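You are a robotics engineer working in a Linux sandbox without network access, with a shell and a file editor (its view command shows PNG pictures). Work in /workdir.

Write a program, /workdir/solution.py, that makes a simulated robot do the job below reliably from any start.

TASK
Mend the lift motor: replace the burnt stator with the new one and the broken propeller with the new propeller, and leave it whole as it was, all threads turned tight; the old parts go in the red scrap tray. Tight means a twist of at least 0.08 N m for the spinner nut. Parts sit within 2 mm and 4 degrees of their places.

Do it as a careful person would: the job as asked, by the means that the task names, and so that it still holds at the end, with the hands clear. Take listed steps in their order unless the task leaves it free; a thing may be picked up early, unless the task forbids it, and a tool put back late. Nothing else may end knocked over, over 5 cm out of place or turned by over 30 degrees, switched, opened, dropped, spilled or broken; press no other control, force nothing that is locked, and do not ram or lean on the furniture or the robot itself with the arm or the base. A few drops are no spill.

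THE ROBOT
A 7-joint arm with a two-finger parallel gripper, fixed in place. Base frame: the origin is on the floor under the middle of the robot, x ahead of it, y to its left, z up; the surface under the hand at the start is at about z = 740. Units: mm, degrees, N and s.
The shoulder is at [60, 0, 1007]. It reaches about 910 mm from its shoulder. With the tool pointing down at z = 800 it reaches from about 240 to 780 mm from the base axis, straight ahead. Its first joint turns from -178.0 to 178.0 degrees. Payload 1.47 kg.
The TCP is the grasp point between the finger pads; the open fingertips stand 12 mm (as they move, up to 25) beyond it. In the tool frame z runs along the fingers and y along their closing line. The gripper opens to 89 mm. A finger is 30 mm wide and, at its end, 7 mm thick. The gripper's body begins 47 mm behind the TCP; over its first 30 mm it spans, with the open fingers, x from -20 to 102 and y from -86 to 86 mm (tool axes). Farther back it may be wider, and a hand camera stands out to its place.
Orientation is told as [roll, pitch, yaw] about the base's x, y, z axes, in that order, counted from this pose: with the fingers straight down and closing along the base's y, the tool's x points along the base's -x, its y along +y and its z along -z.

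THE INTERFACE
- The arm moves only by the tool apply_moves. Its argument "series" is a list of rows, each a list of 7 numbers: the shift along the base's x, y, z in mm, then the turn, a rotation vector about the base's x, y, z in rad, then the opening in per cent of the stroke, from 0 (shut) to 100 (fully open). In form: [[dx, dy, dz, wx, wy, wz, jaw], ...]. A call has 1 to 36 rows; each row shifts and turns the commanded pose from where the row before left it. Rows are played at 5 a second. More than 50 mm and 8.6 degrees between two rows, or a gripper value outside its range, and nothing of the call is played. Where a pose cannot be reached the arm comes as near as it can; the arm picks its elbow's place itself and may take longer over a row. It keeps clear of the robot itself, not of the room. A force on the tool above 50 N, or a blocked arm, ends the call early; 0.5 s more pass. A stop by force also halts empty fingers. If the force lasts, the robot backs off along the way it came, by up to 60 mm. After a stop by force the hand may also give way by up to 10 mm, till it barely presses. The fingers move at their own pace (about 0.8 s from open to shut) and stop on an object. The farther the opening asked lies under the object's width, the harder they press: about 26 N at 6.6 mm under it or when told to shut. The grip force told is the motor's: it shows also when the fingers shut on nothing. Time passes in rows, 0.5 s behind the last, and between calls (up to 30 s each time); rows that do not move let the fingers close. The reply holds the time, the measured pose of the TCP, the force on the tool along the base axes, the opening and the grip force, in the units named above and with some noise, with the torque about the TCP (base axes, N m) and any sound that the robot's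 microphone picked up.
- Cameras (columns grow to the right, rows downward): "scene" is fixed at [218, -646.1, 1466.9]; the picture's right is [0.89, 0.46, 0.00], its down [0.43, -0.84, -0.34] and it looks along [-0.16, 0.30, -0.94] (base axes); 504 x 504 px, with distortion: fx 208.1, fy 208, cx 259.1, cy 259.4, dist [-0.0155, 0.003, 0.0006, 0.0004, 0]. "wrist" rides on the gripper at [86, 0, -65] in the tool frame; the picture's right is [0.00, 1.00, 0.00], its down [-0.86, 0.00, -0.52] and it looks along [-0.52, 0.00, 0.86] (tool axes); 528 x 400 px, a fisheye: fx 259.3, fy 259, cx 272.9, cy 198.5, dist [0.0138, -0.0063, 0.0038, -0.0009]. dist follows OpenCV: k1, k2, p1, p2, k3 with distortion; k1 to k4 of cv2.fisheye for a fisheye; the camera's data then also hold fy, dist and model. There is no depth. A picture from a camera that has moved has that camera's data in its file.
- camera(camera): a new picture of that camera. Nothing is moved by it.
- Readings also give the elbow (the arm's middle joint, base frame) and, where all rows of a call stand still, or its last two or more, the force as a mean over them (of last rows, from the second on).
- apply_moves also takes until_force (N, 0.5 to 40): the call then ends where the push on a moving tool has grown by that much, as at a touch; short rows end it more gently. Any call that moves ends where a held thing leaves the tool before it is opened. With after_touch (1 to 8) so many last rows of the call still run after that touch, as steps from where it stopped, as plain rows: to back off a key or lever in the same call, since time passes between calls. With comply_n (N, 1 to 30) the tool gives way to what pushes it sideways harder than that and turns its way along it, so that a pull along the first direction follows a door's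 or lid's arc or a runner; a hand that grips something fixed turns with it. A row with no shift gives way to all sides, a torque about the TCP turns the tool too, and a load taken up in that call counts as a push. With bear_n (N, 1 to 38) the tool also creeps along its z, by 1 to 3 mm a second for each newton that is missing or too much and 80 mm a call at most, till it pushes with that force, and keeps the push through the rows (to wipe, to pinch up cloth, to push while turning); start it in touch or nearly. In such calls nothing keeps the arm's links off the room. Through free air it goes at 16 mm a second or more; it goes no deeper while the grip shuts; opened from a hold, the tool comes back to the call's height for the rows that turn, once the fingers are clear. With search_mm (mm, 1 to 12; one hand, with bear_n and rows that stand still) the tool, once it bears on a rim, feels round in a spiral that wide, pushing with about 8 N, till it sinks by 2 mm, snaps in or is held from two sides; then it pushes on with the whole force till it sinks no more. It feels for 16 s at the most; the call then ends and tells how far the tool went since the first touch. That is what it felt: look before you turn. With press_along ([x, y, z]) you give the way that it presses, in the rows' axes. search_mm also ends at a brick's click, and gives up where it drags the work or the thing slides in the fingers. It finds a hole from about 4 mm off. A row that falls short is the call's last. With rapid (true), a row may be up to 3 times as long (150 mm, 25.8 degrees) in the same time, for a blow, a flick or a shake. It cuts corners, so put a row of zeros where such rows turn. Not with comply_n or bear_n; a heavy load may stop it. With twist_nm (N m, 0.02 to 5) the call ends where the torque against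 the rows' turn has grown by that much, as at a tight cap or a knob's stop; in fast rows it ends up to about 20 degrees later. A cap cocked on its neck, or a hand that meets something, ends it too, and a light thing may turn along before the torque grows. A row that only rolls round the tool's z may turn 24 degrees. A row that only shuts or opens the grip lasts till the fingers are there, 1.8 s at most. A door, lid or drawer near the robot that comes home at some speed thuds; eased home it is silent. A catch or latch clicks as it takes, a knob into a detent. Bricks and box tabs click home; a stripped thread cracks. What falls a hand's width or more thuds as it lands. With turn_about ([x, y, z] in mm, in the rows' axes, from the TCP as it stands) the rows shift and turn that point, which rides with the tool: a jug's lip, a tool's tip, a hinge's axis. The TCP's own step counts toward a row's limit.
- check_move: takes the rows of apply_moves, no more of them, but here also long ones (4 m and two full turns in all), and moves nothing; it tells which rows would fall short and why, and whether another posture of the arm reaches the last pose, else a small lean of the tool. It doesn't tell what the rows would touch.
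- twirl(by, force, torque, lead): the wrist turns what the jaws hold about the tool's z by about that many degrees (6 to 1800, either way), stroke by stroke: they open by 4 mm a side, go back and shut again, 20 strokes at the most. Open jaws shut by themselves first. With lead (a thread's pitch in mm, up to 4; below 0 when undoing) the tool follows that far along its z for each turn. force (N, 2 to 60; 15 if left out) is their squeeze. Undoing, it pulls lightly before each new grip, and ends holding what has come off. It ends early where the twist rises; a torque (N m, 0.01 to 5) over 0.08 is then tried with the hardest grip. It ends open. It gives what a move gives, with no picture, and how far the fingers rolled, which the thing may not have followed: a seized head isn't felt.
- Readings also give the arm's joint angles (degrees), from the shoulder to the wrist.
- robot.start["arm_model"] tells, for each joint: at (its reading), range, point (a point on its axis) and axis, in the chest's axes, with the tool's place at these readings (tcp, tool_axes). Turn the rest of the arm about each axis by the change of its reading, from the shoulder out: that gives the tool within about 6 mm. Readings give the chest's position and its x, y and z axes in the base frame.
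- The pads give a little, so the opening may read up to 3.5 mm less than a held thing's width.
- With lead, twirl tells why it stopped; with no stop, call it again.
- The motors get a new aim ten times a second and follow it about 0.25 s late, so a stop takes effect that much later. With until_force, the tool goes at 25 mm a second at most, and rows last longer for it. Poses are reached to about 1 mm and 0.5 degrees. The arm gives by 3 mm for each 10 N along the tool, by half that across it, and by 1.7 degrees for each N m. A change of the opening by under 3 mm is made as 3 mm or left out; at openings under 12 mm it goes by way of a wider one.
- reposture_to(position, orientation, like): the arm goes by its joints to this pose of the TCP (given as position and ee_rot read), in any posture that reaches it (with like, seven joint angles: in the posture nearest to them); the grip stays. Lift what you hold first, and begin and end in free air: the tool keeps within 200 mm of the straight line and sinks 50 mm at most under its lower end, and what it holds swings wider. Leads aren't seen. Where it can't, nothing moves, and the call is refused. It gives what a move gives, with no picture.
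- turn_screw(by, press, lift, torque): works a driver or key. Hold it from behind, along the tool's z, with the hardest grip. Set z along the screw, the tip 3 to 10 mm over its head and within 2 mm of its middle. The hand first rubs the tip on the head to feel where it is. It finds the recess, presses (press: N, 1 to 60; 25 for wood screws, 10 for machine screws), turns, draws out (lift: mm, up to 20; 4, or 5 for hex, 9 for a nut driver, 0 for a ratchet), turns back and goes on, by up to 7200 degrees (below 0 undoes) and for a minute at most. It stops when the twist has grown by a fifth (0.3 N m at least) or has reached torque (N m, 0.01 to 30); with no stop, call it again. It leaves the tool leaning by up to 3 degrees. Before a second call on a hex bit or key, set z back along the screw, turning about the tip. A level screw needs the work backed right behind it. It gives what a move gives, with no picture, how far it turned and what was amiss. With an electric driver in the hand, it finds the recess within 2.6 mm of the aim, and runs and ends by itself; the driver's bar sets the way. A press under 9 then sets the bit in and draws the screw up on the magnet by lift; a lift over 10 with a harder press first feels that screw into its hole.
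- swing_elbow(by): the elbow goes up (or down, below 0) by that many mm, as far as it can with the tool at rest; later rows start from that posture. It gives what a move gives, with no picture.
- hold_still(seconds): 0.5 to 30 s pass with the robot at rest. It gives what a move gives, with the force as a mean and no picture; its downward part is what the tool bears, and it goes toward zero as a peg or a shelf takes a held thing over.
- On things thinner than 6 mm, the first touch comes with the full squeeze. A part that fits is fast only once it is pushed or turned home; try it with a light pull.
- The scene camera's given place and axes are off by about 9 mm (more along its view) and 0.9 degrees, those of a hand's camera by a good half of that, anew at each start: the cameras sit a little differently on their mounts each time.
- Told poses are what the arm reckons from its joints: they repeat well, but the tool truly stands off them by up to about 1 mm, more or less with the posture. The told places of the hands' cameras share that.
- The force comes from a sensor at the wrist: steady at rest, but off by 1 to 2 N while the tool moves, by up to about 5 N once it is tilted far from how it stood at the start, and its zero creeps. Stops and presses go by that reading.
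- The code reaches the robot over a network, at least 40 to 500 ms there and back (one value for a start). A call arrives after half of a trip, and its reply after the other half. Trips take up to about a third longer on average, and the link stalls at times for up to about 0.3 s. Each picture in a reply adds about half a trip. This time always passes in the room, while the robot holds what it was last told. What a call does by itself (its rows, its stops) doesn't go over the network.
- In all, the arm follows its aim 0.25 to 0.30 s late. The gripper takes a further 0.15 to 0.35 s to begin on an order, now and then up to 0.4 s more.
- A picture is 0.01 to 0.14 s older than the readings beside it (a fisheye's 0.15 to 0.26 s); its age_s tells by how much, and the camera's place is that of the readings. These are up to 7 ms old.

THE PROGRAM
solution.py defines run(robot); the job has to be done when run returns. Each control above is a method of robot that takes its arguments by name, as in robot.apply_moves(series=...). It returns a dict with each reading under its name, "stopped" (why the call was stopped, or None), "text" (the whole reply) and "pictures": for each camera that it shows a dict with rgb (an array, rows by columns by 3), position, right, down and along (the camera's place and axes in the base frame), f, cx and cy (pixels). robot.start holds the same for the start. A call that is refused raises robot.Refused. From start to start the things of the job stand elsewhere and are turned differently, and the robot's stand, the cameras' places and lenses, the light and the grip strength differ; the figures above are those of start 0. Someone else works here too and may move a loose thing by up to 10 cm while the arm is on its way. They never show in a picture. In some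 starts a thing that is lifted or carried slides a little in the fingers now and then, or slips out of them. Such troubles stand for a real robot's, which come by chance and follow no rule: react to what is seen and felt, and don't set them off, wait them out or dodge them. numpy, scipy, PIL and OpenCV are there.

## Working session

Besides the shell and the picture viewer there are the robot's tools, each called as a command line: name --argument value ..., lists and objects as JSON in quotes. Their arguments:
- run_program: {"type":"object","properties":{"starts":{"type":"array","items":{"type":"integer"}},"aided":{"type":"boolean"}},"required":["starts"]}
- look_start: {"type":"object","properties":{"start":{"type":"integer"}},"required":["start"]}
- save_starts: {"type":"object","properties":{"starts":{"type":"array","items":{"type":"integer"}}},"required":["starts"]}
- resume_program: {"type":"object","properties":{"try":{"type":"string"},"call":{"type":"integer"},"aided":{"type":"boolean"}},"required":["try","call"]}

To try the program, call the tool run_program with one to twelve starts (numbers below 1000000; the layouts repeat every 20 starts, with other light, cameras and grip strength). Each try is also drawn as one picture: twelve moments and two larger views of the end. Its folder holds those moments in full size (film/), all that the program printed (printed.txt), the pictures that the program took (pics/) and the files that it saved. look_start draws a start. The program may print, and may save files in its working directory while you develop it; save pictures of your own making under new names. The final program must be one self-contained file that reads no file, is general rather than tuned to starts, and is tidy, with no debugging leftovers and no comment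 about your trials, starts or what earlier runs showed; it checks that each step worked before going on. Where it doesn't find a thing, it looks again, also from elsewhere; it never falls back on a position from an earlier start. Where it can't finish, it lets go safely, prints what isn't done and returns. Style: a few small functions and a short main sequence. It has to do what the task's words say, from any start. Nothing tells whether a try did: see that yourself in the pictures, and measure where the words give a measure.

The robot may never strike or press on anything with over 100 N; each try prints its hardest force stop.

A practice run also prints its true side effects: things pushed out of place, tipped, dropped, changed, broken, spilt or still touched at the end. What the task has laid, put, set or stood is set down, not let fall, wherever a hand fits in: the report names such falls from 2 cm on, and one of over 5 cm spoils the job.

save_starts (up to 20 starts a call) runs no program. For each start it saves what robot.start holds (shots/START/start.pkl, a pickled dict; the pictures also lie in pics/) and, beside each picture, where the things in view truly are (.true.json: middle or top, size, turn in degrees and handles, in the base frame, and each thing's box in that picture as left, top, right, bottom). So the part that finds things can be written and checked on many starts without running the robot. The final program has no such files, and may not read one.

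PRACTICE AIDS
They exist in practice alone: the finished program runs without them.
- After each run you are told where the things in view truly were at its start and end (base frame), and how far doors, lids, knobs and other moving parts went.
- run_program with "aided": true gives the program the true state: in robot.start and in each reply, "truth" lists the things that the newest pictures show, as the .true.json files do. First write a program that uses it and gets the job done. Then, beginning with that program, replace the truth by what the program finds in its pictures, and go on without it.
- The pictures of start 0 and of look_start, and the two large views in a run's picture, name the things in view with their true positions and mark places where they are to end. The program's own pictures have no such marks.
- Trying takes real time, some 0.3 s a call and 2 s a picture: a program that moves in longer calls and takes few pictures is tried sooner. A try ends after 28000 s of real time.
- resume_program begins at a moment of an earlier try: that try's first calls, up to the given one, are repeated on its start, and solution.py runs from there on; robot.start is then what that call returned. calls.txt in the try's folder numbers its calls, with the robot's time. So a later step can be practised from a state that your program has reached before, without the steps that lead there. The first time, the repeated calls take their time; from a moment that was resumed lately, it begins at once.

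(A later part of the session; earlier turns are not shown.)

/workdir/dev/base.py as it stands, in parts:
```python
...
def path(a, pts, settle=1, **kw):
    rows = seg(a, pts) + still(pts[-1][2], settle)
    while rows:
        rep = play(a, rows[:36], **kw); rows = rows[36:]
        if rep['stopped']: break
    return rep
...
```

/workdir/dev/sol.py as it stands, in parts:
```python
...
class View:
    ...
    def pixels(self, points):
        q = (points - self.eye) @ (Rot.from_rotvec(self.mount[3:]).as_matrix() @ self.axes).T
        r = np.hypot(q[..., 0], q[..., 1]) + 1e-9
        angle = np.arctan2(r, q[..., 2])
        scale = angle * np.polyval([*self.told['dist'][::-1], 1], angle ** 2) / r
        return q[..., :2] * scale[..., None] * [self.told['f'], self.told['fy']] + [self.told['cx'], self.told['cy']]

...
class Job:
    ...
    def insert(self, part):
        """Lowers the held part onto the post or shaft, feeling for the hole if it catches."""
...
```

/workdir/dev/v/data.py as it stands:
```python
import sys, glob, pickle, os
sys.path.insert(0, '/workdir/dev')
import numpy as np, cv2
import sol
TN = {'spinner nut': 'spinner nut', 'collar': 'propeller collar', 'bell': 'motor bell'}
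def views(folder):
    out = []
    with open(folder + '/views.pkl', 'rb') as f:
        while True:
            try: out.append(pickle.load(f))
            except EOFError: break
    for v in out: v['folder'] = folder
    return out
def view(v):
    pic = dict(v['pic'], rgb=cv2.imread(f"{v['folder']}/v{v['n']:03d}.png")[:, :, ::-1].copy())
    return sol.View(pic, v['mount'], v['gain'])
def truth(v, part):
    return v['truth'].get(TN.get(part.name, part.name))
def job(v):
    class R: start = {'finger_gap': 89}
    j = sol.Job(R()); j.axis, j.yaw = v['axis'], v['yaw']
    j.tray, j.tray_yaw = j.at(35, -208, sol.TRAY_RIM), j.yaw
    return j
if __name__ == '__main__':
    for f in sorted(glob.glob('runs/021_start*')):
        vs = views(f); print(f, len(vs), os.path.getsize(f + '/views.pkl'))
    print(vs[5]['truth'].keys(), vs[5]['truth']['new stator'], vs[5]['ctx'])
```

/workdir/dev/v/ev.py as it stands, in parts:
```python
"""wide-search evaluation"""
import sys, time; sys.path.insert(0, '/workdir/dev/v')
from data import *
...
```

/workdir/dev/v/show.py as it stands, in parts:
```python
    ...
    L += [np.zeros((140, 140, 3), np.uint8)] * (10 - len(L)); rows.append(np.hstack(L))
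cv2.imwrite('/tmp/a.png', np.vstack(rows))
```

run_program --starts '[1,5,6,7,9,10,14,19]' --aided true

```text
start 1: the program ran to its end; ended at 740 s after 351 calls; force stops 0; side effects: none; picture: runs/022_start1/film.png
truly, at the start (base frame, mm): new stator middle [444.0, -176.0, 747.0], turned 34.0 degrees; new propeller middle [645.0, -256.0, 766.0], turned 135.0 degrees; propeller collar middle [472.0, -366.0, 816.0], turned -135.0 degrees; motor bell middle [472.0, -366.0, 802.0], turned -135.0 degrees; spinner nut middle [472.0, -366.0, 833.0], turned -135.0 degrees; burnt stator middle [472.0, -366.0, 785.0], turned -135.0 degrees; broken propeller middle [481.0, -354.0, 806.0], turned -127.0 degrees; lift scrap top [349.0, -537.0, 753.0], turned -135.0 degrees; motor test block middle [472.0, -366.0, 771.0], turned -135.0 degrees; blue project board middle [496.0, -390.0, 756.0], turned -135.0 degrees
truly, at the end (base frame, mm): new stator middle [472.0, -366.0, 785.0], turned 45.0 degrees; new propeller middle [475.0, -270.0, 754.0], turned -166.0 degrees; propeller collar middle [315.0, -300.0, 744.0], turned 112.0 degrees; motor bell middle [472.0, -366.0, 802.0], turned -74.0 degrees; spinner nut middle [269.0, -347.0, 752.0], turned 38.0 degrees; burnt stator middle [293.0, -516.0, 760.0], turned -135.0 degrees; broken propeller middle [331.0, -496.0, 766.0], turned -49.0 degrees; lift scrap top [349.0, -538.0, 753.0], turned -135.0 degrees; motor test block middle [472.0, -366.0, 771.0], turned -135.0 degrees; blue project board middle [496.0, -391.0, 756.0], turned -135.0 degrees; red scrap tray middle [349.0, -538.0, 761.0], turned -135.0 degrees; lift motor leaflet middle [661.0, -584.0, 873.0], turned -136.0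 degrees; blue club t-shirt middle [826.0, -82.0, 779.0], its own corners (two of the hem, then the upper outer ends) [[886.0, -28.0, 746.0], [845.0, -95.0, 745.0], [745.0, -24.0, 745.0], [921.0, -91.0, 747.0]], the middle of its top edge [724.0, -110.0, 746.0], 17% lying open; shirt tub middle [825.0, -69.0, 782.0], turned 135.0 degrees
Setback: stopped by injection: the held thing left the tool
Setback: the collar is not in the fingers
Setback: stopped by injection: the held thing left the tool
Setback: stopped by injection: the held thing left the tool
Setback: stopped by injection: the held thing left the tool
Setback: stopped by injection: the held thing left the tool
Setback: the new propeller cannot be found
Setback: stopped by injection: the held thing left the tool
Setback: the fingers met something over the new propeller
Setback: the fingers met something over the new propeller
Setback: the fingers met something over the new propeller
Setback: the fingers met something over the new propeller
Setback: the fingers met something over the new propeller
Setback: the fingers met something over the new propeller
Not done: fit the new propeller; fit the collar; screw the spinner nut tight

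start 5: the program ran to its end; ended at 606 s after 274 calls; force stops 0; side effects: none; picture: runs/022_start5/film.png
truly, at the start (base frame, mm): new stator middle [408.0, -334.0, 747.0], turned -80.0 degrees; new propeller middle [645.0, -398.0, 766.0], turned 135.0 degrees; propeller collar middle [472.0, -507.0, 816.0], turned -135.0 degrees; motor bell middle [472.0, -507.0, 802.0], turned -135.0 degrees; spinner nut middle [472.0, -507.0, 833.0], turned -135.0 degrees; broken propeller middle [481.0, -495.0, 806.0], turned -127.0 degrees; lift scrap top [349.0, -679.0, 753.0], turned -135.0 degrees
truly, at the end (base frame, mm): new stator middle [472.0, -507.0, 785.0], turned 14.0 degrees; new propeller middle [472.0, -507.0, 806.0], turned -127.0 degrees; propeller collar middle [472.0, -507.0, 816.0], turned -132.0 degrees; motor bell middle [472.0, -507.0, 802.0], turned -76.0 degrees; spinner nut middle [472.0, -507.0, 833.0], turned -54.0 degrees; burnt stator middle [293.0, -655.0, 760.0], turned -135.0 degrees; broken propeller middle [352.0, -659.0, 758.0], turned 134.0 degrees; lift scrap top [349.0, -679.0, 753.0], turned -135.0 degrees; motor test block middle [472.0, -507.0, 771.0], turned -135.0 degrees; blue project board middle [496.0, -532.0, 756.0], turned -135.0 degrees; red scrap tray middle [349.0, -679.0, 761.0], turned -135.0 degrees; lift motor leaflet middle [680.0, -704.0, 873.0], turned -135.0 degrees
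Setback: stopped by injection: the held thing left the tool
Setback: stopped by injection: the held thing left the tool
Setback: stopped by injection: the held thing left the tool
The motor is mended.

start 6: the program ran to its end; ended at 388 s after 188 calls; force stops 0; side effects: none; picture: runs/022_start6/film.png
truly, at the start (base frame, mm): new stator middle [611.0, -386.0, 756.0], turned -90.0 degrees; new propeller middle [610.0, -291.0, 766.0], turned 135.0 degrees; propeller collar middle [436.0, -401.0, 816.0], turned -135.0 degrees; motor bell middle [436.0, -401.0, 802.0], turned -135.0 degrees; spinner nut middle [436.0, -401.0, 833.0], turned -135.0 degrees; burnt stator middle [436.0, -401.0, 785.0], turned -135.0 degrees; broken propeller middle [445.0, -389.0, 806.0], turned -127.0 degrees; lift scrap top [314.0, -573.0, 753.0], turned -135.0 degrees; motor test block middle [436.0, -401.0, 771.0], turned -135.0 degrees; red scrap tray middle [314.0, -573.0, 761.0], turned -135.0 degrees; blue project board middle [461.0, -426.0, 756.0], turned -135.0 degrees
truly, at the end (base frame, mm): 
Setback: stopped by injection: the held thing left the tool
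Setback: stopped by injection: the held thing left the tool
Setback: the fingers met something over the collar
Setback: stopped by injection: the held thing left the tool
Setback: the fingers met something over the broken propeller
Setback: the fingers met something over the broken propeller
Setback: the fingers met something over the broken propeller
Setback: the fingers met something over the broken propeller
Setback: the fingers met something over the broken propeller
Setback: the fingers met something over the broken propeller
Setback: the fingers met something over the broken propeller
Not done: scrap the broken propeller; take off the bell; scrap the burnt stator; fit the new stator; fit the bell; snap the bell home; fit the new propeller; fit the collar; screw the spinner nut tight

start 7: the program ran to its end; ended at 943 s after 438 calls; force stops 0; side effects: none; picture: runs/022_start7/film.png
truly, at the start (base frame, mm): new stator middle [646.0, -315.0, 756.0], turned -31.0 degrees; new propeller middle [574.0, -327.0, 766.0], turned 135.0 degrees; propeller collar middle [401.0, -436.0, 816.0], turned -135.0 degrees; motor bell middle [401.0, -436.0, 802.0], turned -135.0 degrees; spinner nut middle [401.0, -436.0, 833.0], turned -135.0 degrees; burnt stator middle [401.0, -436.0, 785.0], turned -135.0 degrees; broken propeller middle [410.0, -424.0, 806.0], turned -127.0 degrees; lift scrap top [279.0, -608.0, 753.0], turned -135.0 degrees; motor test block middle [401.0, -436.0, 771.0], turned -135.0 degrees; blue project board middle [426.0, -461.0, 756.0], turned -135.0 degrees; red scrap tray middle [279.0, -608.0, 761.0], turned -135.0 degrees
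truly, at the end (base frame, mm): new stator middle [401.0, -436.0, 785.0], turned 105.0 degrees; new propeller middle [401.0, -437.0, 806.0], turned -128.0 degrees; propeller collar middle [401.0, -437.0, 816.0], turned -135.0 degrees; motor bell middle [401.0, -436.0, 802.0], turned -17.0 degrees; spinner nut middle [401.0, -436.0, 833.0], turned 118.0 degrees; burnt stator middle [223.0, -586.0, 760.0], turned 45.0 degrees; broken propeller middle [280.0, -588.0, 758.0], turned 134.0 degrees; lift scrap top [279.0, -608.0, 753.0], turned -135.0 degrees; motor test block middle [401.0, -436.0, 771.0], turned -135.0 degrees; blue project board middle [426.0, -461.0, 756.0], turned -135.0 degrees; red scrap tray middle [279.0, -608.0, 761.0], turned -135.0 degrees; lift motor leaflet middle [597.0, -654.0, 873.0], turned -134.0 degrees
Setback: stopped by injection: the held thing left the tool
Setback: the bell found no rest
Setback: the bell found no rest
Setback: the bell found no rest
Setback: the bell found no rest
Setback: the bell found no rest
Setback: the bell found no rest
Setback: the bell found no rest
Setback: the bell found no rest
Setback: the bell found no rest
Setback: the bell found no rest
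Setback: the bell found no rest
Setback: the bell is not in the fingers
Setback: the bell cannot be found
Setback: stopped by injection: the held thing left the tool
Setback: stopped by injection: the held thing left the tool
Setback: stopped in row 3: the held thing left the tool; the commanded pose is now the measured one
Setback: stopped in row 8: the held thing left the tool; the commanded pose is now the measured one
Setback: stopped in row 4: the held thing left the tool; the commanded pose is now the measured one
Setback: stopped in row 3: the held thing left the tool; the commanded pose is now the measured one
Setback: stopped in row 3: the held thing left the tool; the commanded pose is now the measured one
Setback: stopped in row 3: the held thing left the tool; the commanded pose is now the measured one
Setback: stopped in row 3: the held thing left the tool; the commanded pose is now the measured one
The motor is mended.

start 9: the program ran to its end; ended at 1055 s after 544 calls; force stops 0; side effects: lift block was pushed out of place; landing pad was pushed out of place; picture: runs/022_start9/film.png
truly, at the start (base frame, mm): new stator middle [573.0, -430.0, 756.0], turned 70.0 degrees; new propeller middle [609.0, -291.0, 766.0], turned 135.0 degrees; propeller collar middle [436.0, -401.0, 816.0], turned -135.0 degrees; motor bell middle [436.0, -401.0, 802.0], turned -135.0 degrees; spinner nut middle [436.0, -401.0, 833.0], turned -135.0 degrees; burnt stator middle [436.0, -401.0, 785.0], turned -135.0 degrees; broken propeller middle [445.0, -389.0, 806.0], turned -127.0 degrees; lift scrap top [314.0, -573.0, 753.0], turned -135.0 degrees; red scrap tray middle [314.0, -573.0, 761.0], turned -135.0 degrees; motor test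 block middle [436.0, -401.0, 771.0], turned -135.0 degrees; landing pad middle [137.0, -722.0, 764.0], its own corners [[139.0, -732.0, 741.0], [147.0, -606.0, 750.0], [165.0, -677.0, 830.0], [130.0, -875.0, 741.0]], 19% lying open; blue project board middle [461.0, -426.0, 756.0], turned -135.0 degrees
truly, at the end (base frame, mm): new stator middle [251.0, -452.0, 801.0], turned 84.0 degrees; new propeller middle [256.0, -379.0, 773.0], turned 180.0 degrees; motor bell middle [253.0, -452.0, 818.0], turned -100.0 degrees; burnt stator middle [148.0, -668.0, 779.0], turned 23.0 degrees; broken propeller middle [185.0, -640.0, 774.0], turned 160.0 degrees; lift scrap top [190.0, -660.0, 767.0], turned -110.0 degrees; motor test block middle [250.0, -451.0, 787.0], turned -97.0 degrees; blue project board middle [260.0, -464.0, 771.0], turned -110.0 degrees; lift motor leaflet middle [630.0, -615.0, 873.0], turned -130.0 degrees
Setback: stopped by injection: the held thing left the tool
Setback: stopped by injection: the held thing left the tool
Setback: the new stator does not stand upright
Setback: the new stator is not where it should be
Setback: the new stator is not where it should be
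Setback: the new stator is not where it should be
Setback: the new stator is not where it should be
Setback: the new stator is not where it should be
Setback: stopped by injection: the held thing left the tool
Setback: the new propeller is not in the fingers
Setback: the new propeller found no rest
Setback: the new propeller found no rest
Setback: the new propeller found no rest
Setback: the new propeller found no rest
Setback: the new propeller is not in the fingers
Setback: the new propeller cannot be found
Setback: the new propeller cannot be found
Setback: the new propeller cannot be found
Setback: the new propeller cannot be found
Not done: fit the new propeller; fit the collar; screw the spinner nut tight

start 10: the program ran to its end; ended at 834 s after 366 calls; force stops 0; side effects: none; picture: runs/022_start10/film.png
truly, at the start (base frame, mm): new stator middle [387.0, -473.0, 756.0], turned 126.0 degrees; new propeller middle [574.0, -468.0, 766.0], turned 135.0 degrees; propeller collar middle [401.0, -578.0, 816.0], turned -135.0 degrees; motor bell middle [401.0, -578.0, 802.0], turned -135.0 degrees; spinner nut middle [401.0, -578.0, 833.0], turned -135.0 degrees; burnt stator middle [401.0, -578.0, 785.0], turned -135.0 degrees; broken propeller middle [410.0, -566.0, 806.0], turned -127.0 degrees; lift scrap top [278.0, -750.0, 753.0], turned -135.0 degrees; motor test block middle [401.0, -578.0, 771.0], turned -135.0 degrees; red scrap tray middle [278.0, -750.0, 761.0], turned -135.0 degrees
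truly, at the end (base frame, mm): new stator middle [401.0, -577.0, 785.0], turned 105.0 degrees; new propeller middle [402.0, -577.0, 806.0], turned -127.0 degrees; propeller collar middle [291.0, -529.0, 750.0], turned 116.0 degrees; motor bell middle [401.0, -578.0, 802.0], turned 42.0 degrees; spinner nut middle [199.0, -559.0, 752.0], turned 54.0 degrees; burnt stator middle [222.0, -724.0, 760.0], turned -134.0 degrees; broken propeller middle [278.0, -724.0, 758.0], turned 134.0 degrees; lift scrap top [279.0, -749.0, 753.0], turned -135.0 degrees; motor test block middle [401.0, -578.0, 771.0], turned -135.0 degrees; blue project board middle [426.0, -602.0, 756.0], turned -135.0 degrees; red scrap tray middle [279.0, -749.0, 761.0], turned -135.0 degrees; lift motor leaflet middle [606.0, -786.0, 873.0], turned -135.0 degrees; landing pad middle [102.0, -899.0, 764.0], its own corners [[104.0, -908.0, 741.0], [111.0, -783.0, 750.0], [130.0, -854.0, 830.0], [95.0, -1052.0, 741.0]], 19% lying open
Setback: stopped by injection: the held thing left the tool
Setback: stopped by injection: the held thing left the tool
Setback: stopped by injection: the held thing left the tool
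Setback: stopped by injection: the held thing left the tool
Setback: stopped in row 3: the held thing left the tool; the commanded pose is now the measured one
Setback: stopped in row 4: the held thing left the tool; the commanded pose is now the measured one
Setback: stopped in row 3: the held thing left the tool; the commanded pose is now the measured one
Setback: stopped by injection: the held thing left the tool
Setback: the collar is not in the fingers
Setback: stopped by injection: the held thing left the tool
Setback: the fingers met something over the collar
Setback: the fingers met something over the collar
Setback: the fingers met something over the collar
Setback: the fingers met something over the collar
Setback: the fingers met something over the collar
Setback: the fingers met something over the collar
Not done: fit the collar; screw the spinner nut tight

start 14: the program ran to its end; ended at 725 s after 308 calls; force stops 0; side effects: none; picture: runs/022_start14/film.png
truly, at the start (base frame, mm): new stator middle [708.0, 238.0, 756.0], turned 151.0 degrees; new propeller middle [637.0, 175.0, 766.0], turned -180.0 degrees; motor bell middle [592.0, -25.0, 802.0], turned -90.0 degrees; spinner nut middle [592.0, -25.0, 833.0], turned -90.0 degrees; burnt stator middle [592.0, -25.0, 785.0], turned -90.0 degrees; broken propeller middle [590.0, -10.0, 806.0], turned -82.0 degrees; lift scrap top [627.0, -233.0, 753.0], turned -90.0 degrees; motor test block middle [592.0, -25.0, 771.0], turned -90.0 degrees; blue project board middle [627.0, -25.0, 756.0], turned -90.0 degrees; red scrap tray middle [627.0, -233.0, 761.0], turned -90.0 degrees
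truly, at the end (base frame, mm): new stator middle [592.0, -25.0, 785.0], turned -29.0 degrees; new propeller middle [637.0, 175.0, 766.0], turned -180.0 degrees; propeller collar middle [436.0, -90.0, 744.0], turned -89.0 degrees; motor bell middle [592.0, -25.0, 802.0], turned -92.0 degrees; spinner nut middle [436.0, -155.0, 752.0], turned 115.0 degrees; burnt stator middle [573.0, -258.0, 760.0], turned -90.0 degrees; broken propeller middle [584.0, -217.0, 765.0], turned -4.0 degrees; lift scrap top [627.0, -233.0, 753.0], turned -90.0 degrees; motor test block middle [592.0, -25.0, 771.0], turned -90.0 degrees; blue project board middle [627.0, -25.0, 756.0], turned -90.0 degrees; red scrap tray middle [627.0, -233.0, 761.0], turned -90.0 degrees; lift motor leaflet middle [878.0, -50.0, 873.0], turned -86.0 degrees
Setback: stopped by injection: the held thing left the tool
Setback: stopped by injection: the held thing left the tool
Setback: stopped by injection: the held thing left the tool
Setback: stopped by injection: the held thing left the tool
Setback: stopped in row 8: the held thing left the tool; the commanded pose is now the measured one
Setback: stopped by injection: the held thing left the tool
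Setback: stopped in row 8: the held thing left the tool; the commanded pose is now the measured one
Setback: stopped in row 3: the held thing left the tool; the commanded pose is now the measured one
Setback: stopped in row 5: the held thing left the tool; the commanded pose is now the measured one
Setback: stopped in row 3: the held thing left the tool; the commanded pose is now the measured one
Setback: stopped in row 4: the held thing left the tool; the commanded pose is now the measured one
Setback: stopped in row 3: the held thing left the tool; the commanded pose is now the measured one
Setback: stopped in row 3: the held thing left the tool; the commanded pose is now the measured one
Setback: stopped in row 3: the held thing left the tool; the commanded pose is now the measured one
Setback: stopped in row 4: the held thing left the tool; the commanded pose is now the measured one
Not done: snap the bell home; fit the new propeller; fit the collar; screw the spinner nut tight

start 19: the program ran to its end; ended at 637 s after 300 calls; force stops 0; side effects: none; picture: runs/022_start19/film.png
truly, at the start (base frame, mm): new stator middle [558.0, -496.0, 756.0], turned -77.0 degrees; new propeller middle [609.0, -433.0, 766.0], turned 135.0 degrees; propeller collar middle [436.0, -542.0, 816.0], turned -135.0 degrees; motor bell middle [436.0, -542.0, 802.0], turned -135.0 degrees; spinner nut middle [436.0, -542.0, 833.0], turned -135.0 degrees; burnt stator middle [436.0, -542.0, 785.0], turned -135.0 degrees; broken propeller middle [445.0, -530.0, 806.0], turned -127.0 degrees; lift scrap top [314.0, -714.0, 753.0], turned -135.0 degrees; motor test block middle [436.0, -542.0, 771.0], turned -135.0 degrees
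truly, at the end (base frame, mm): new stator middle [558.0, -496.0, 756.0], turned -77.0 degrees; new propeller middle [609.0, -433.0, 766.0], turned 135.0 degrees; propeller collar middle [280.0, -477.0, 744.0], turned -135.0 degrees; motor bell middle [436.0, -542.0, 802.0], turned -135.0 degrees; spinner nut middle [234.0, -523.0, 752.0], turned 54.0 degrees; burnt stator middle [436.0, -542.0, 785.0], turned -135.0 degrees; broken propeller middle [343.0, -415.0, 745.0], turned -138.0 degrees; lift scrap top [314.0, -714.0, 753.0], turned -135.0 degrees; motor test block middle [436.0, -542.0, 771.0], turned -135.0 degrees; blue project board middle [461.0, -567.0, 756.0], turned -135.0 degrees; lift motor leaflet middle [642.0, -742.0, 873.0], turned -134.0 degrees; red scrap tray middle [314.0, -714.0, 761.0], turned -135.0 degrees
Setback: stopped by injection: the held thing left the tool
Setback: the broken propeller cannot be found
Setback: the broken propeller cannot be found
Setback: the broken propeller cannot be found
Setback: the broken propeller cannot be found
Setback: the broken propeller cannot be found
Setback: the broken propeller cannot be found
Setback: the broken propeller cannot be found
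Not done: scrap the broken propeller; take off the bell; scrap the burnt stator; fit the new stator; fit the bell; snap the bell home; fit the new propeller; fit the collar; screw the spinner nut tight
```

```bash
cd /workdir && cat > dev/lg.sh <<'EOF'
#!/bin/bash
# lg.sh folder pattern nth before after : compact log around the nth match
f=runs/$1/log.txt; n=$(grep -n -- "$2" $f | sed -n "${3}p" | cut -d: -f1)
sed -n "$((n-$4)),$((n+$5))p" $f | grep -v "= pinpoint\|app 1 \[" | sed -E 's/ Tz [-0-9.]+//; s/ j [-0-9]+ [-0-9]+ [-0-9]+//; s/the force on the tool changed by as much.*/touch/; s/ +/ /g; s/ t[0-9]+ app/ /; s/; the commanded.*//' | cut -c1-170
EOF
chmod +x dev/lg.sh; dev/lg.sh 022_start14 "^> snap_bell" 1 0 14; grep -h -A5 "^> snap_bell" runs/022_start{1,5}/log.txt | cut -c1-170 | grep bear
```

```text
> snap_bell
 239  5 [591.9 -24.5 874.2] [ 0.1 0. -90. ] F [-0.2 0.5 0.3] gap 62.0 
 241  14 until=3 [591.9 -24. 824.8] [ 0. 0. -90.1] F [-0.3 0.4 1.2] gap 26.0 row 14: touch
 242  8 bear_=23 [593.1 -23.9 822.1] [ -0.2 0. -89.9] F [-2.5 0.7 19. ] gap 32.3 heard: snap
 243  4 [586.4 -24.7 838.3] [ -1.4 0.1 -89.9] F [-0.3 0.5 0.2] gap 26.0 row 3: the held thing left the tool
PRINT Setback: stopped in row 3: the held thing left the tool
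> recover
 244  2 [586.5 -24.4 838.2] [ -1.5 0.1 -89.9] F [-0.2 0.7 0.3] gap 26.0 
 245  4 [585.9 -24.4 878.5] [ -1.4 0.2 -89.9] F [-0.2 0.7 0. ] gap 36.1 
> snap_bell
 246  3 [592.7 -24.7 874.2] [ -0.1 -0.1 -89.9] F [-0.2 0.6 0.2] gap 36.1 
 248  14 until=3 [591.4 -24.6 823.7] [ -0.1 0. -89.9] F [0.1 0.7 1.2] gap 26.0 row 14: touch
 249  8 bear_=23 [591.9 -24.5 823.6] [ -0.2 0. -90.2] F [-2.9 0.7 19.8] gap 23.1 
  246 t552 app 8 bear_=23 [ 470.7 -366.3  824.6] [  -0.2    0.  -135. ] F [-0.8  1.2 19.8] Tz -0.06 gap 21.6 j -66 -119 66  heard: snap
  175 t400 app 8 bear_=23 [ 471.5 -507.6  823.5] [   0.1    0.1 -135. ] F [-1.5  1.5 19.1] Tz 0.03 gap 26.3 j 3 -2 -95  heard: snap
```

```bash
cd /workdir && for s in 1 5 6 7 9 10 14 19; do echo "== $s"; awk '/^INJECT/{printf "%s -> ", $0; w=1} w&&/camera/{print; w=0}' runs/022_start$s/log.txt | sed -E 's/INJECT //; s/ camera TRUE//; s/ +/ /g'; done
```

```text
== 1
collar 6 of 14 -> 54 [385.0, -328.0, 753.0] foot 749.0 yaw -135.0 tilt 0
broken propeller 5 of 17 -> 93 [459.0, -458.0, 754.0] foot 749.0 yaw -168.0 tilt 180
bell 4 of 12 -> 119 [336.0, -272.0, 757.0] foot 721.0 yaw -100.0 tilt 125
burnt stator 4 of 15 -> 172 [414.0, -416.0, 756.0] foot 749.0 yaw -135.0 tilt 0
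new stator 1 of 15 -> 208 [447.0, -192.0, 747.0] foot 740.0 yaw 35.0 tilt 0
new propeller 11 of 18 -> 292 [475.0, -270.0, 754.0] foot 749.0 yaw -166.0 tilt 180
== 5
new stator 3 of 15 -> 98 [425.0, -381.0, 747.0] foot 740.0 yaw -75.0 tilt 0
bell 7 of 19 -> 133 [332.0, -457.0, 770.0] foot 740.0 yaw -137.0 tilt 10
spinner nut 7 of 16 -> 230 [393.0, -500.0, 761.0] foot 749.0 yaw 16.0 tilt 0
== 6
spinner nut 3 of 15 -> 45 [318.0, -347.0, 752.0] foot 740.0 yaw 82.0 tilt 0
collar 1 of 14 -> 69 [377.0, -368.0, 753.0] foot 749.0 yaw -137.0 tilt 180
broken propeller 4 of 17 -> 105 camera 
== 7
bell 7 of 12 -> 74 [292.0, -305.0, 757.0] foot 722.0 yaw -149.0 tilt 125
burnt stator 3 of 15 -> 208 [325.0, -505.0, 756.0] foot 749.0 yaw 45.0 tilt 180
new stator 21 of 27 -> 244 [434.0, -419.0, 778.0] foot 768.0 yaw 114.0 tilt 7
== 9
spinner nut 1 of 15 -> 45 [284.0, -363.0, 752.0] foot 740.0 yaw 94.0 tilt 0
burnt stator 3 of 15 -> 95 [399.0, -433.0, 783.0] foot 776.0 yaw -135.0 tilt 0
new propeller 10 of 18 -> 357 [489.0, -347.0, 766.0] foot 743.0 yaw 176.0 tilt 161
== 10
bell 3 of 12 -> 75 [298.0, -471.0, 757.0] foot 721.0 yaw -135.0 tilt 125
burnt stator 12 of 15 -> 116 [232.0, -719.0, 760.0] foot 753.0 yaw -134.0 tilt 0
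new stator 7 of 10 -> 149 [401.0, -577.0, 785.0] foot 778.0 yaw 131.0 tilt 0
bell 9 of 13 -> 178 [346.0, -525.0, 769.0] foot 729.0 yaw 165.0 tilt 136
new propeller 5 of 18 -> 258 [520.0, -501.0, 754.0] foot 749.0 yaw 168.0 tilt 0
collar 7 of 19 -> 307 [291.0, -529.0, 750.0] foot 736.0 yaw 116.0 tilt 90
== 14
spinner nut 11 of 15 -> 44 [456.0, -137.0, 752.0] foot 740.0 yaw 116.0 tilt 0
broken propeller 10 of 17 -> 78 [603.0, -130.0, 754.0] foot 749.0 yaw -156.0 tilt 0
bell 8 of 11 -> 108 [435.0, -15.0, 766.0] foot 740.0 yaw -90.0 tilt 0
burnt stator 5 of 15 -> 133 [585.0, -124.0, 756.0] foot 749.0 yaw -90.0 tilt 0
bell 2 of 12 -> 199 [472.0, -19.0, 766.0] foot 740.0 yaw -82.0 tilt 0
== 19
broken propeller 14 of 17 -> 64 [311.0, -693.0, 758.0] foot 753.0 yaw 134.0 tilt 0
```

```bash
cd /workdir && cat > dev/v/crop.py <<'EOF'
import sys; sys.path.insert(0, '/workdir/dev/v')
from data import *
# crop.py half size cols  folder:n:name ...
half, size, cols = map(int, sys.argv[1:4]); L = []
for a in sys.argv[4:]:
    f, n, name = a.split(':'); vs = views('runs/' + f)
    v = min((v for v in vs if v['n'] >= int(n)), key=lambda v: v['n']); V = view(v)
    t = [t for k, t in v['truth'].items() if name in k]
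    c = V.pixels(np.array(t[0]['centre'])) if t else np.array([272, 150.0])
    im = cv2.getRectSubPix(np.clip(V.rgb[..., ::-1] * 1.15, 0, 255).astype(np.uint8), (2 * half, 2 * half), tuple(map(float, c)))
    im = cv2.resize(im, (size, size), interpolation=cv2.INTER_CUBIC)
    cv2.putText(im, f"{f[4:]} {v['n']} tilt {t[0]['tilt'] if t else '?'}", (2, 14), 0, 0.5, (0, 255, 255), 1); L.append(im)
while len(L) % cols: L.append(L[0] * 0)
cv2.imwrite('/tmp/a.png', np.vstack([np.hstack(L[i:i + cols]) for i in range(0, len(L), cols)]))
EOF
grep -n "camera" runs/022_start1/log.txt | awk '$2>245 && $2<302' | cut -c1-100; grep "camera" runs/022_start6/log.txt | awk '$1>66 && $1<112' | cut -c1-100;  grep "camera" runs/022_start7/log.txt | awk '$1>205 && $1<215' | cut -c1-100; grep "camera" runs/022_start10/log.txt | awk '$1>255 && $1<266' | cut -c1-100
```

```text
394:  249 camera TRUE [645.0, -256.0, 766.0] foot 761.0 yaw 135.0 tilt 0
400:  253 camera TRUE [645.0, -256.0, 766.0] foot 761.0 yaw 135.0 tilt 0
404:  255 camera TRUE [645.0, -256.0, 766.0] foot 761.0 yaw 135.0 tilt 0
410:  259 camera TRUE [645.0, -256.0, 766.0] foot 761.0 yaw 135.0 tilt 0
413:  261 camera TRUE [645.0, -256.0, 766.0] foot 761.0 yaw 135.0 tilt 0
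416:  263 camera TRUE [645.0, -256.0, 766.0] foot 761.0 yaw 135.0 tilt 0
419:  265 camera TRUE [645.0, -256.0, 766.0] foot 761.0 yaw 135.0 tilt 0
422:  267 camera TRUE [645.0, -256.0, 766.0] foot 761.0 yaw 135.0 tilt 0
425:  269 camera TRUE [645.0, -256.0, 766.0] foot 761.0 yaw 135.0 tilt 0
435:  273 camera TRUE [645.0, -256.0, 766.0] foot 761.0 yaw 135.0 tilt 0
441:  277 camera TRUE [645.0, -256.0, 766.0] foot 761.0 yaw 135.0 tilt 0
445:  279 camera TRUE [645.0, -256.0, 766.0] foot 761.0 yaw 135.0 tilt 0
449:  281 camera TRUE [645.0, -256.0, 766.0] foot 761.0 yaw 135.0 tilt 0
451:  283 camera TRUE [645.0, -256.0, 766.0] foot 761.0 yaw 135.0 tilt 0
470:  292 camera TRUE [475.0, -270.0, 754.0] foot 749.0 yaw -166.0 tilt 180
474:  294 camera TRUE [475.0, -270.0, 754.0] foot 749.0 yaw -166.0 tilt 180
476:  296 camera TRUE [475.0, -270.0, 754.0] foot 749.0 yaw -166.0 tilt 180
  69 camera TRUE [377.0, -368.0, 753.0] foot 749.0 yaw -137.0 tilt 180
  71 camera TRUE [377.0, -368.0, 753.0] foot 749.0 yaw -137.0 tilt 180
  73 camera TRUE [377.0, -368.0, 753.0] foot 749.0 yaw -137.0 tilt 180
  79 camera TRUE [322.0, -411.0, 753.0] foot 749.0 yaw -171.0 tilt 180
  81 camera TRUE [322.0, -411.0, 753.0] foot 749.0 yaw -171.0 tilt 180
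  83 camera TRUE [322.0, -411.0, 753.0] foot 749.0 yaw -171.0 tilt 180
  93 camera 
  105 camera 
  107 camera 
  109 camera 
  111 camera 
  208 camera TRUE [325.0, -505.0, 756.0] foot 749.0 yaw 45.0 tilt 180
  210 camera TRUE [325.0, -505.0, 756.0] foot 749.0 yaw 45.0 tilt 180
  212 camera TRUE [325.0, -505.0, 756.0] foot 749.0 yaw 45.0 tilt 180
  214 camera TRUE [325.0, -505.0, 756.0] foot 749.0 yaw 45.0 tilt 180
  258 camera TRUE [520.0, -501.0, 754.0] foot 749.0 yaw 168.0 tilt 0
  260 camera TRUE [520.0, -501.0, 754.0] foot 749.0 yaw 168.0 tilt 0
  262 camera TRUE [520.0, -501.0, 754.0] foot 749.0 yaw 168.0 tilt 0
```

```bash
cd /workdir && python3 dev/v/crop.py 110 440 3 022_start1:294:"new prop" 022_start1:296:"new prop" 022_start10:260:"new prop" 022_start10:262:"new prop" 022_start1:253:"new prop" 022_start1:255:"new prop"; cp /tmp/a.png /tmp/b.png; python3 dev/v/crop.py 45 270 5 022_start6:73:collar 022_start1:58:collar 022_start7:212:burnt 022_start1:176:burnt 022_start10:311:collar
```

```text
(no output)
```

View /tmp/b.png

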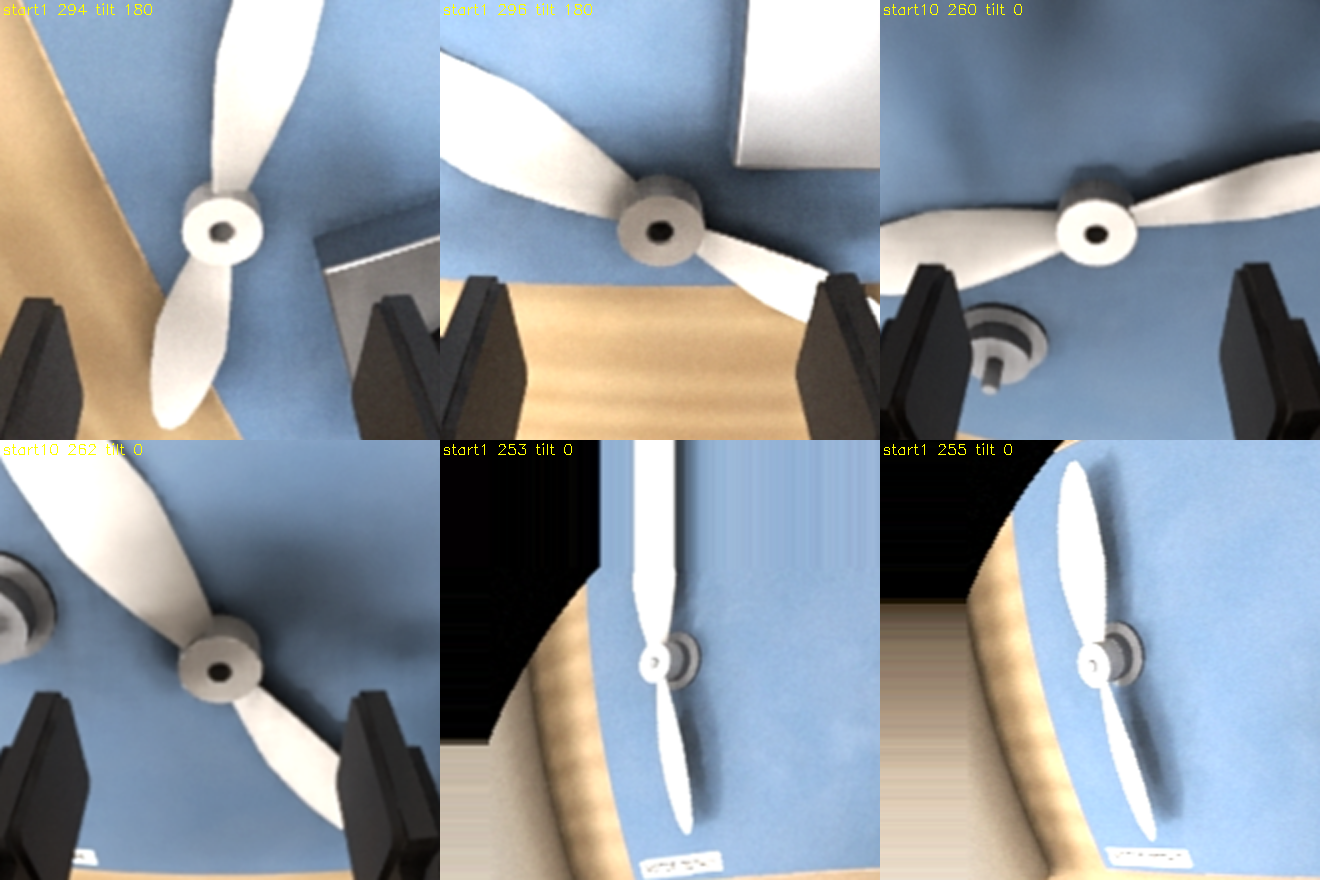

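View /tmp/a.png

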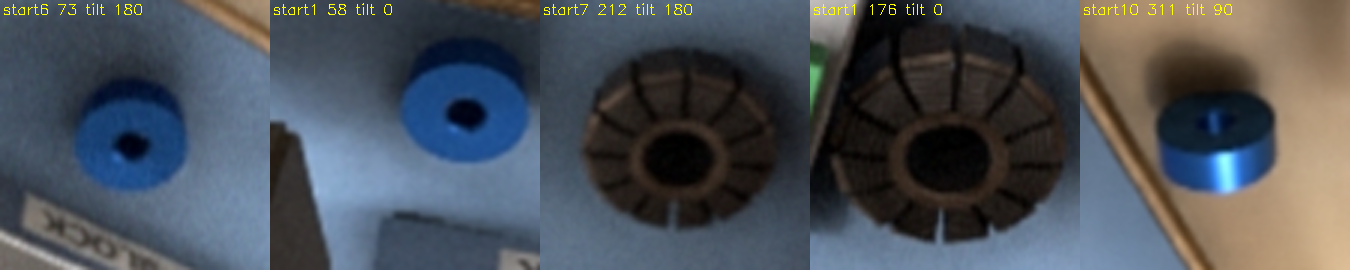

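```bash
cd /workdir && echo A; awk '$1==249,$1==256' runs/022_start1/log.txt | cut -c1-150; echo B; dev/lg.sh 022_start1 "fingers met" 1 9 0; echo C; dev/lg.sh 022_start6 "INJECT broken" 1 8 24
```

```text
A
  249 camera TRUE [645.0, -256.0, 766.0] foot 761.0 yaw 135.0 tilt 0
  = search new propeller False [ 648.  -248.9  749. ] [0. 0.]
> survey new propeller
  250 t559 app 11 [ 422.4 -316.2 1014.9] [ -0.2   0.4 134.6] F [-0.1  0.5 -0.1] Tz 0.01 gap 60.5 j -78 -129 153 
  251 t564 rep 0 [ 422.8 -316.  1015.2] [  0.    0.  135.2] F [-0.3  0.1 -0.1] Tz 0.01 gap 60.5 j 19 0 4 
  252 t566 app 5 [ 421.9 -316.6  964.7] [  0.   -0.1 134.7] F [-0.2  0.   0.1] Tz 0.02 gap 60.5 j 18 -1 5 
  253 camera TRUE [645.0, -256.0, 766.0] foot 761.0 yaw 135.0 tilt 0
  = pinpoint new propeller 0.36 [ 470.9 -364.8  772. ] on 761 tilt [0. 0.] off 0.7
  = search new propeller True [ 470.9 -364.8  761. ] [0. 0.]
  254 t568 app 5 [ 471.2 -365.3  914.9] [  0.    0.  135.1] F [ 0.1 -0.3 -0. ] Tz 0.01 gap 60.5 j 17 -6 8 
  255 camera TRUE [645.0, -256.0, 766.0] foot 761.0 yaw 135.0 tilt 0
  = search new propeller False [ 470.9 -364.8  761. ] [0. 0.]
> survey new propeller
  256 t570 app 5 [ 421.8 -316.3 1015.1] [  0.    0.1 135.1] F [-0.7  0.1 -0.2] Tz 0.02 gap 60.5 j 17 0 4 
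B
 294 camera TRUE [475.0, -270.0, 754.0] foot 749.0 yaw -166.0 tilt 180
 295  12 [ 474.5 -269.2 814. ] [ 0. 0.1 135.9] F [-0.6 0.1 0.2] gap 60.1 
 296 camera TRUE [475.0, -270.0, 754.0] foot 749.0 yaw -166.0 tilt 180
 = settle new propeller 0.78 [ 474.9 -270.4 760. ] on 749 tilt [0. 0.]
 = locate new propeller [ 475. -270.1 749. ] mid [ 475. -270.1 754.5] tilt [0. 0.] head 197.0 TRUE [475.0, -270.0, 754.0] foot 749.0 yaw -166.0 tilt 180
> grasp new propeller
 297  10 [ 475.2 -270.3 818.2] [ 0.2 0.2 -162.7] F [-0.2 0. 0.3] gap 36.0 
 298  9 until=4 [ 475.3 -270.3 785.9] [ -0.2 -0.2 -162.8] F [-0.3 0.8 0.8] gap 36.0 row 9: touch
PRINT Setback: the fingers met something over the new propeller
C
 94  7 [ 437. -401.2 874.3] [ 0. 0. -126.7] F [ 0.1 -0.4 0.3] gap 35.6 
 95  10 until=4 [ 435.7 -401.4 828. ] [ -0.1 0. -126.8] F [ 0.4 -0.1 0.3] gap 35.6 
 100  9 [ 436.1 -401. 875.6] [ 0. 0. -126.8] F [ 0.1 -0.4 -0.2] gap 22.0 
> lay
INJECT broken propeller 4 of 17
 101  10 [ 369.9 -469.5 875. ] [ -0.2 0. -176.2] F [ 0.1 -0.1 -0. ] gap 0.0 injection: the held thing left the tool
PRINT Setback: stopped by injection: the held thing left the tool
> recover
 102  2 [ 369.9 -469.5 875. ] [ -0.2 0. -176.2] F [ 0.1 -0.1 -0. ] gap 0.0 
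 103  3 [ 369.6 -469.5 915.1] [ 0. 0.1 -176.2] F [ 0.4 -0.3 -0.2] gap 10.0 
> scrap broken propeller
 104  9 [ 274.8 -528.6 895.2] [ -0.1 -0.1 -136. ] F [-0.1 -0.3 0.3] gap 10.0 
 105 camera 
 = find_patches 0.96 [ 313.5 -570.8 773. ] -46.0
> locate broken propeller
 106  25 [ 369.3 -470.3 915.4] [ 0.1 0. 53.5] F [-0.1 -0.2 0.1] gap 59.6 
 107 camera 
 = search broken propeller True [ 407.5 -485.1 749. ] [0. 0.]
 108  12 [ 407.3 -484.1 821.6] [ 0.3 -0.1 123.4] F [-0.1 0. -0.1] gap 59.6 
 109 camera 
 110  12 [ 407.2 -484.8 814.3] [-0.2 0.2 53.7] F [ 0.1 -0.2 0.1] gap 59.6 
 111 camera 
 = settle broken propeller 0.72 [ 407.4 -485.3 760. ] on 749 tilt [0. 0.]
 = locate broken propeller [ 407.5 -485.3 749. ] mid [ 407.5 -485.3 754.5] tilt [0. 0.] head 0.5 
> grasp broken propeller
 112  9 [ 408.3 -485.8 826. ] [-0.1 0.1 0.4] F [ 0.3 -0.1 0.3] gap 35.6 
 113  11 until=4 [ 406.8 -486.6 793.2] [0. 0. 0.4] F [0.2 0.2 0.5] gap 36.0 row 9: touch
```

```bash
cd /workdir && echo D; dev/lg.sh 022_start7 "found no rest" 1 16 12; echo F; dev/lg.sh 022_start10 "fingers met" 1 9 0; echo G; dev/lg.sh 022_start19 "INJECT broken" 1 0 32 | grep -v "^ [0-9]* *[0-9]* \["
```

```text
D
 75  5 [ 294.7 -306.1 833.4] [ 0.2 0.1 -137.2] F [ 0.2 -0.5 -0.6] gap 62.3 
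 76 camera TRUE [292.0, -305.0, 757.0] foot 722.0 yaw -149.0 tilt 125
 77  12 [ 294.7 -306.4 833.6] [ -0.1 0. -67.6] F [ 0. 0.1 -0.1] gap 62.3 
 78 camera TRUE [292.0, -305.0, 757.0] foot 722.0 yaw -149.0 tilt 125
 = settle bell 0.71 [ 292.6 -307.1 759.6] on 740 tilt [-65.7 107.9]
 = locate bell [ 302.2 -322.7 773.2] mid [ 291.3 -304.8 757.8] tilt [-65.7 107.9] head -16.3 TRUE [292.0, -305.0, 757.0] foot 722.0 yaw -149.0 tilt 125
> grasp bell
 79  6 [ 294. -306.8 844.4] [ 0. -24.9 -70.7] F [ 0.2 0. -0.1] gap 62.3 
 80  13 until=4 [ 294.2 -307.6 779.3] [ 0. -25. -70.8] F [0.1 0. 0.1] gap 62.3 
 82  8 [ 294.1 -306.8 816.5] [ 0.1 -25.1 -70.8] F [ 0.1 0.1 -0.7] gap 50.0 
> lay
 83  36 [ 224.4 -259. 812.6] [ -0.2 41.6 113.2] F [ 0.2 -0.2 -0.7] gap 50.0 out of reach, approached as far as the arm can: row 35 (row 35: the arm would meet the robot's
 84  12 [ 224. -259. 812.5] [ -0.2 41.6 113.2] F [ 0.2 -0.1 -0.9] gap 50.0 out of reach, approached as far as the arm can: row 1 (row 1: the arm would meet the robot's bo
 85  16 until=3 [ 224.1 -259. 812.5] [ -0.3 41.6 113.1] F [ 0.2 -0.1 -0.9] gap 50.0 out of reach, approached as far as the arm can: row 1 (row 1: the arm would meet the r
PRINT Setback: the bell found no rest
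> recover
 86  2 [ 224.1 -259. 812.5] [ -0.3 41.6 113.1] F [ 0.2 -0.1 -0.9] gap 50.0 
 87  5 [ 223.8 -259.1 823.5] [ -0.3 41.6 113.1] F [ 0.1 0.1 -1. ] gap 50.0 
> lay
 88  15 [ 224.3 -257.9 822.4] [ 0.1 42. 111.9] F [ 0.2 0.1 -0.9] gap 50.0 out of reach, approached as far as the arm can: row 2 (row 2: the arm would meet the robot's bod
 89  18 until=3 [ 224. -257.9 822.2] [ 0.1 42. 111.9] F [ 0.2 0.1 -1. ] gap 50.0 out of reach, approached as far as the arm can: row 1 (row 1: the arm would meet the robo
PRINT Setback: the bell found no rest
> recover
 90  2 [ 224.1 -257.9 822.2] [ 0.1 42. 111.9] F [ 0.1 0.1 -0.9] gap 50.0 
 91  5 [ 223.6 -258. 833.8] [ 0.1 42. 111.9] F [-0.2 -0.1 -0.4] gap 50.0 
> lay
 92  15 [ 223.3 -257.9 831.7] [ -0.1 42.7 110.2] F [ 0.2 0. -0.8] gap 50.0 out of reach, approached as far as the arm can: row 2 (row 2: the arm would meet the robot's bo
F
 309 camera TRUE [291.0, -529.0, 750.0] foot 736.0 yaw 116.0 tilt 90
 310  12 [ 294.4 -526.8 806.1] [-0.1 -0.1 22.3] F [-0.3 0.3 0.4] gap 60.4 
 311 camera TRUE [291.0, -529.0, 750.0] foot 736.0 yaw 116.0 tilt 90
 = settle collar 0.71 [ 294.8 -526.8 751.2] on 740 tilt [81. 36.6]
 = locate collar [ 287.7 -529.9 751. ] mid [ 291.3 -528.2 751.1] tilt [81. 36.6] head 0.0 TRUE [291.0, -529.0, 750.0] foot 736.0 yaw 116.0 tilt 90
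> grasp collar
 312  4 [ 291.9 -529.3 807.2] [-0.2 -0.1 12.3] F [-0.6 0. 0.7] gap 36.4 
 313  8 until=4 [ 290.4 -528. 773.8] [-0.2 -0.1 12.3] F [-0.9 1.1 1.4] gap 36.4 row 8: touch
PRINT Setback: the fingers met something over the collar
G
INJECT broken propeller 14 of 17
PRINT Setback: stopped by injection: the held thing left the tool
> recover
> scrap broken propeller
 64 camera TRUE [311.0, -693.0, 758.0] foot 753.0 yaw 134.0 tilt 0
 = find_patches 0.78 [ 316. -714.9 773. ] -45.0
> locate broken propeller
 66 camera TRUE [311.0, -693.0, 758.0] foot 753.0 yaw 134.0 tilt 0
 = search broken propeller True [ 300.2 -682.7 749. ] [0. 0.]
 68 camera TRUE [311.0, -693.0, 758.0] foot 753.0 yaw 134.0 tilt 0
 70 camera TRUE [311.0, -693.0, 758.0] foot 753.0 yaw 134.0 tilt 0
 = settle broken propeller 0.71 [ 300.9 -682.3 765.4] on 753 tilt [6.4 4.6]
 = locate broken propeller [ 299.4 -683.6 754.5] mid [ 300. -683.1 760. ] tilt [6.4 4.6] head 317.5 TRUE [311.0, -693.0, 758.0] foot 753.0 yaw 134.0 tilt 0
> grasp broken propeller
 72  7 until=4 [ 298.6 -681.8 780.6] [ 1.8 3.5 137.3] F [0.1 0. 0.2] gap 35.6 
> lay
 76  15 until=3 [ 330.8 -426.6 768.8] [ 0.2 5.1 -134.9] F [ 0.3 -0.1 0.6] gap 22.0 row 13: touch
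> locate broken propeller
```

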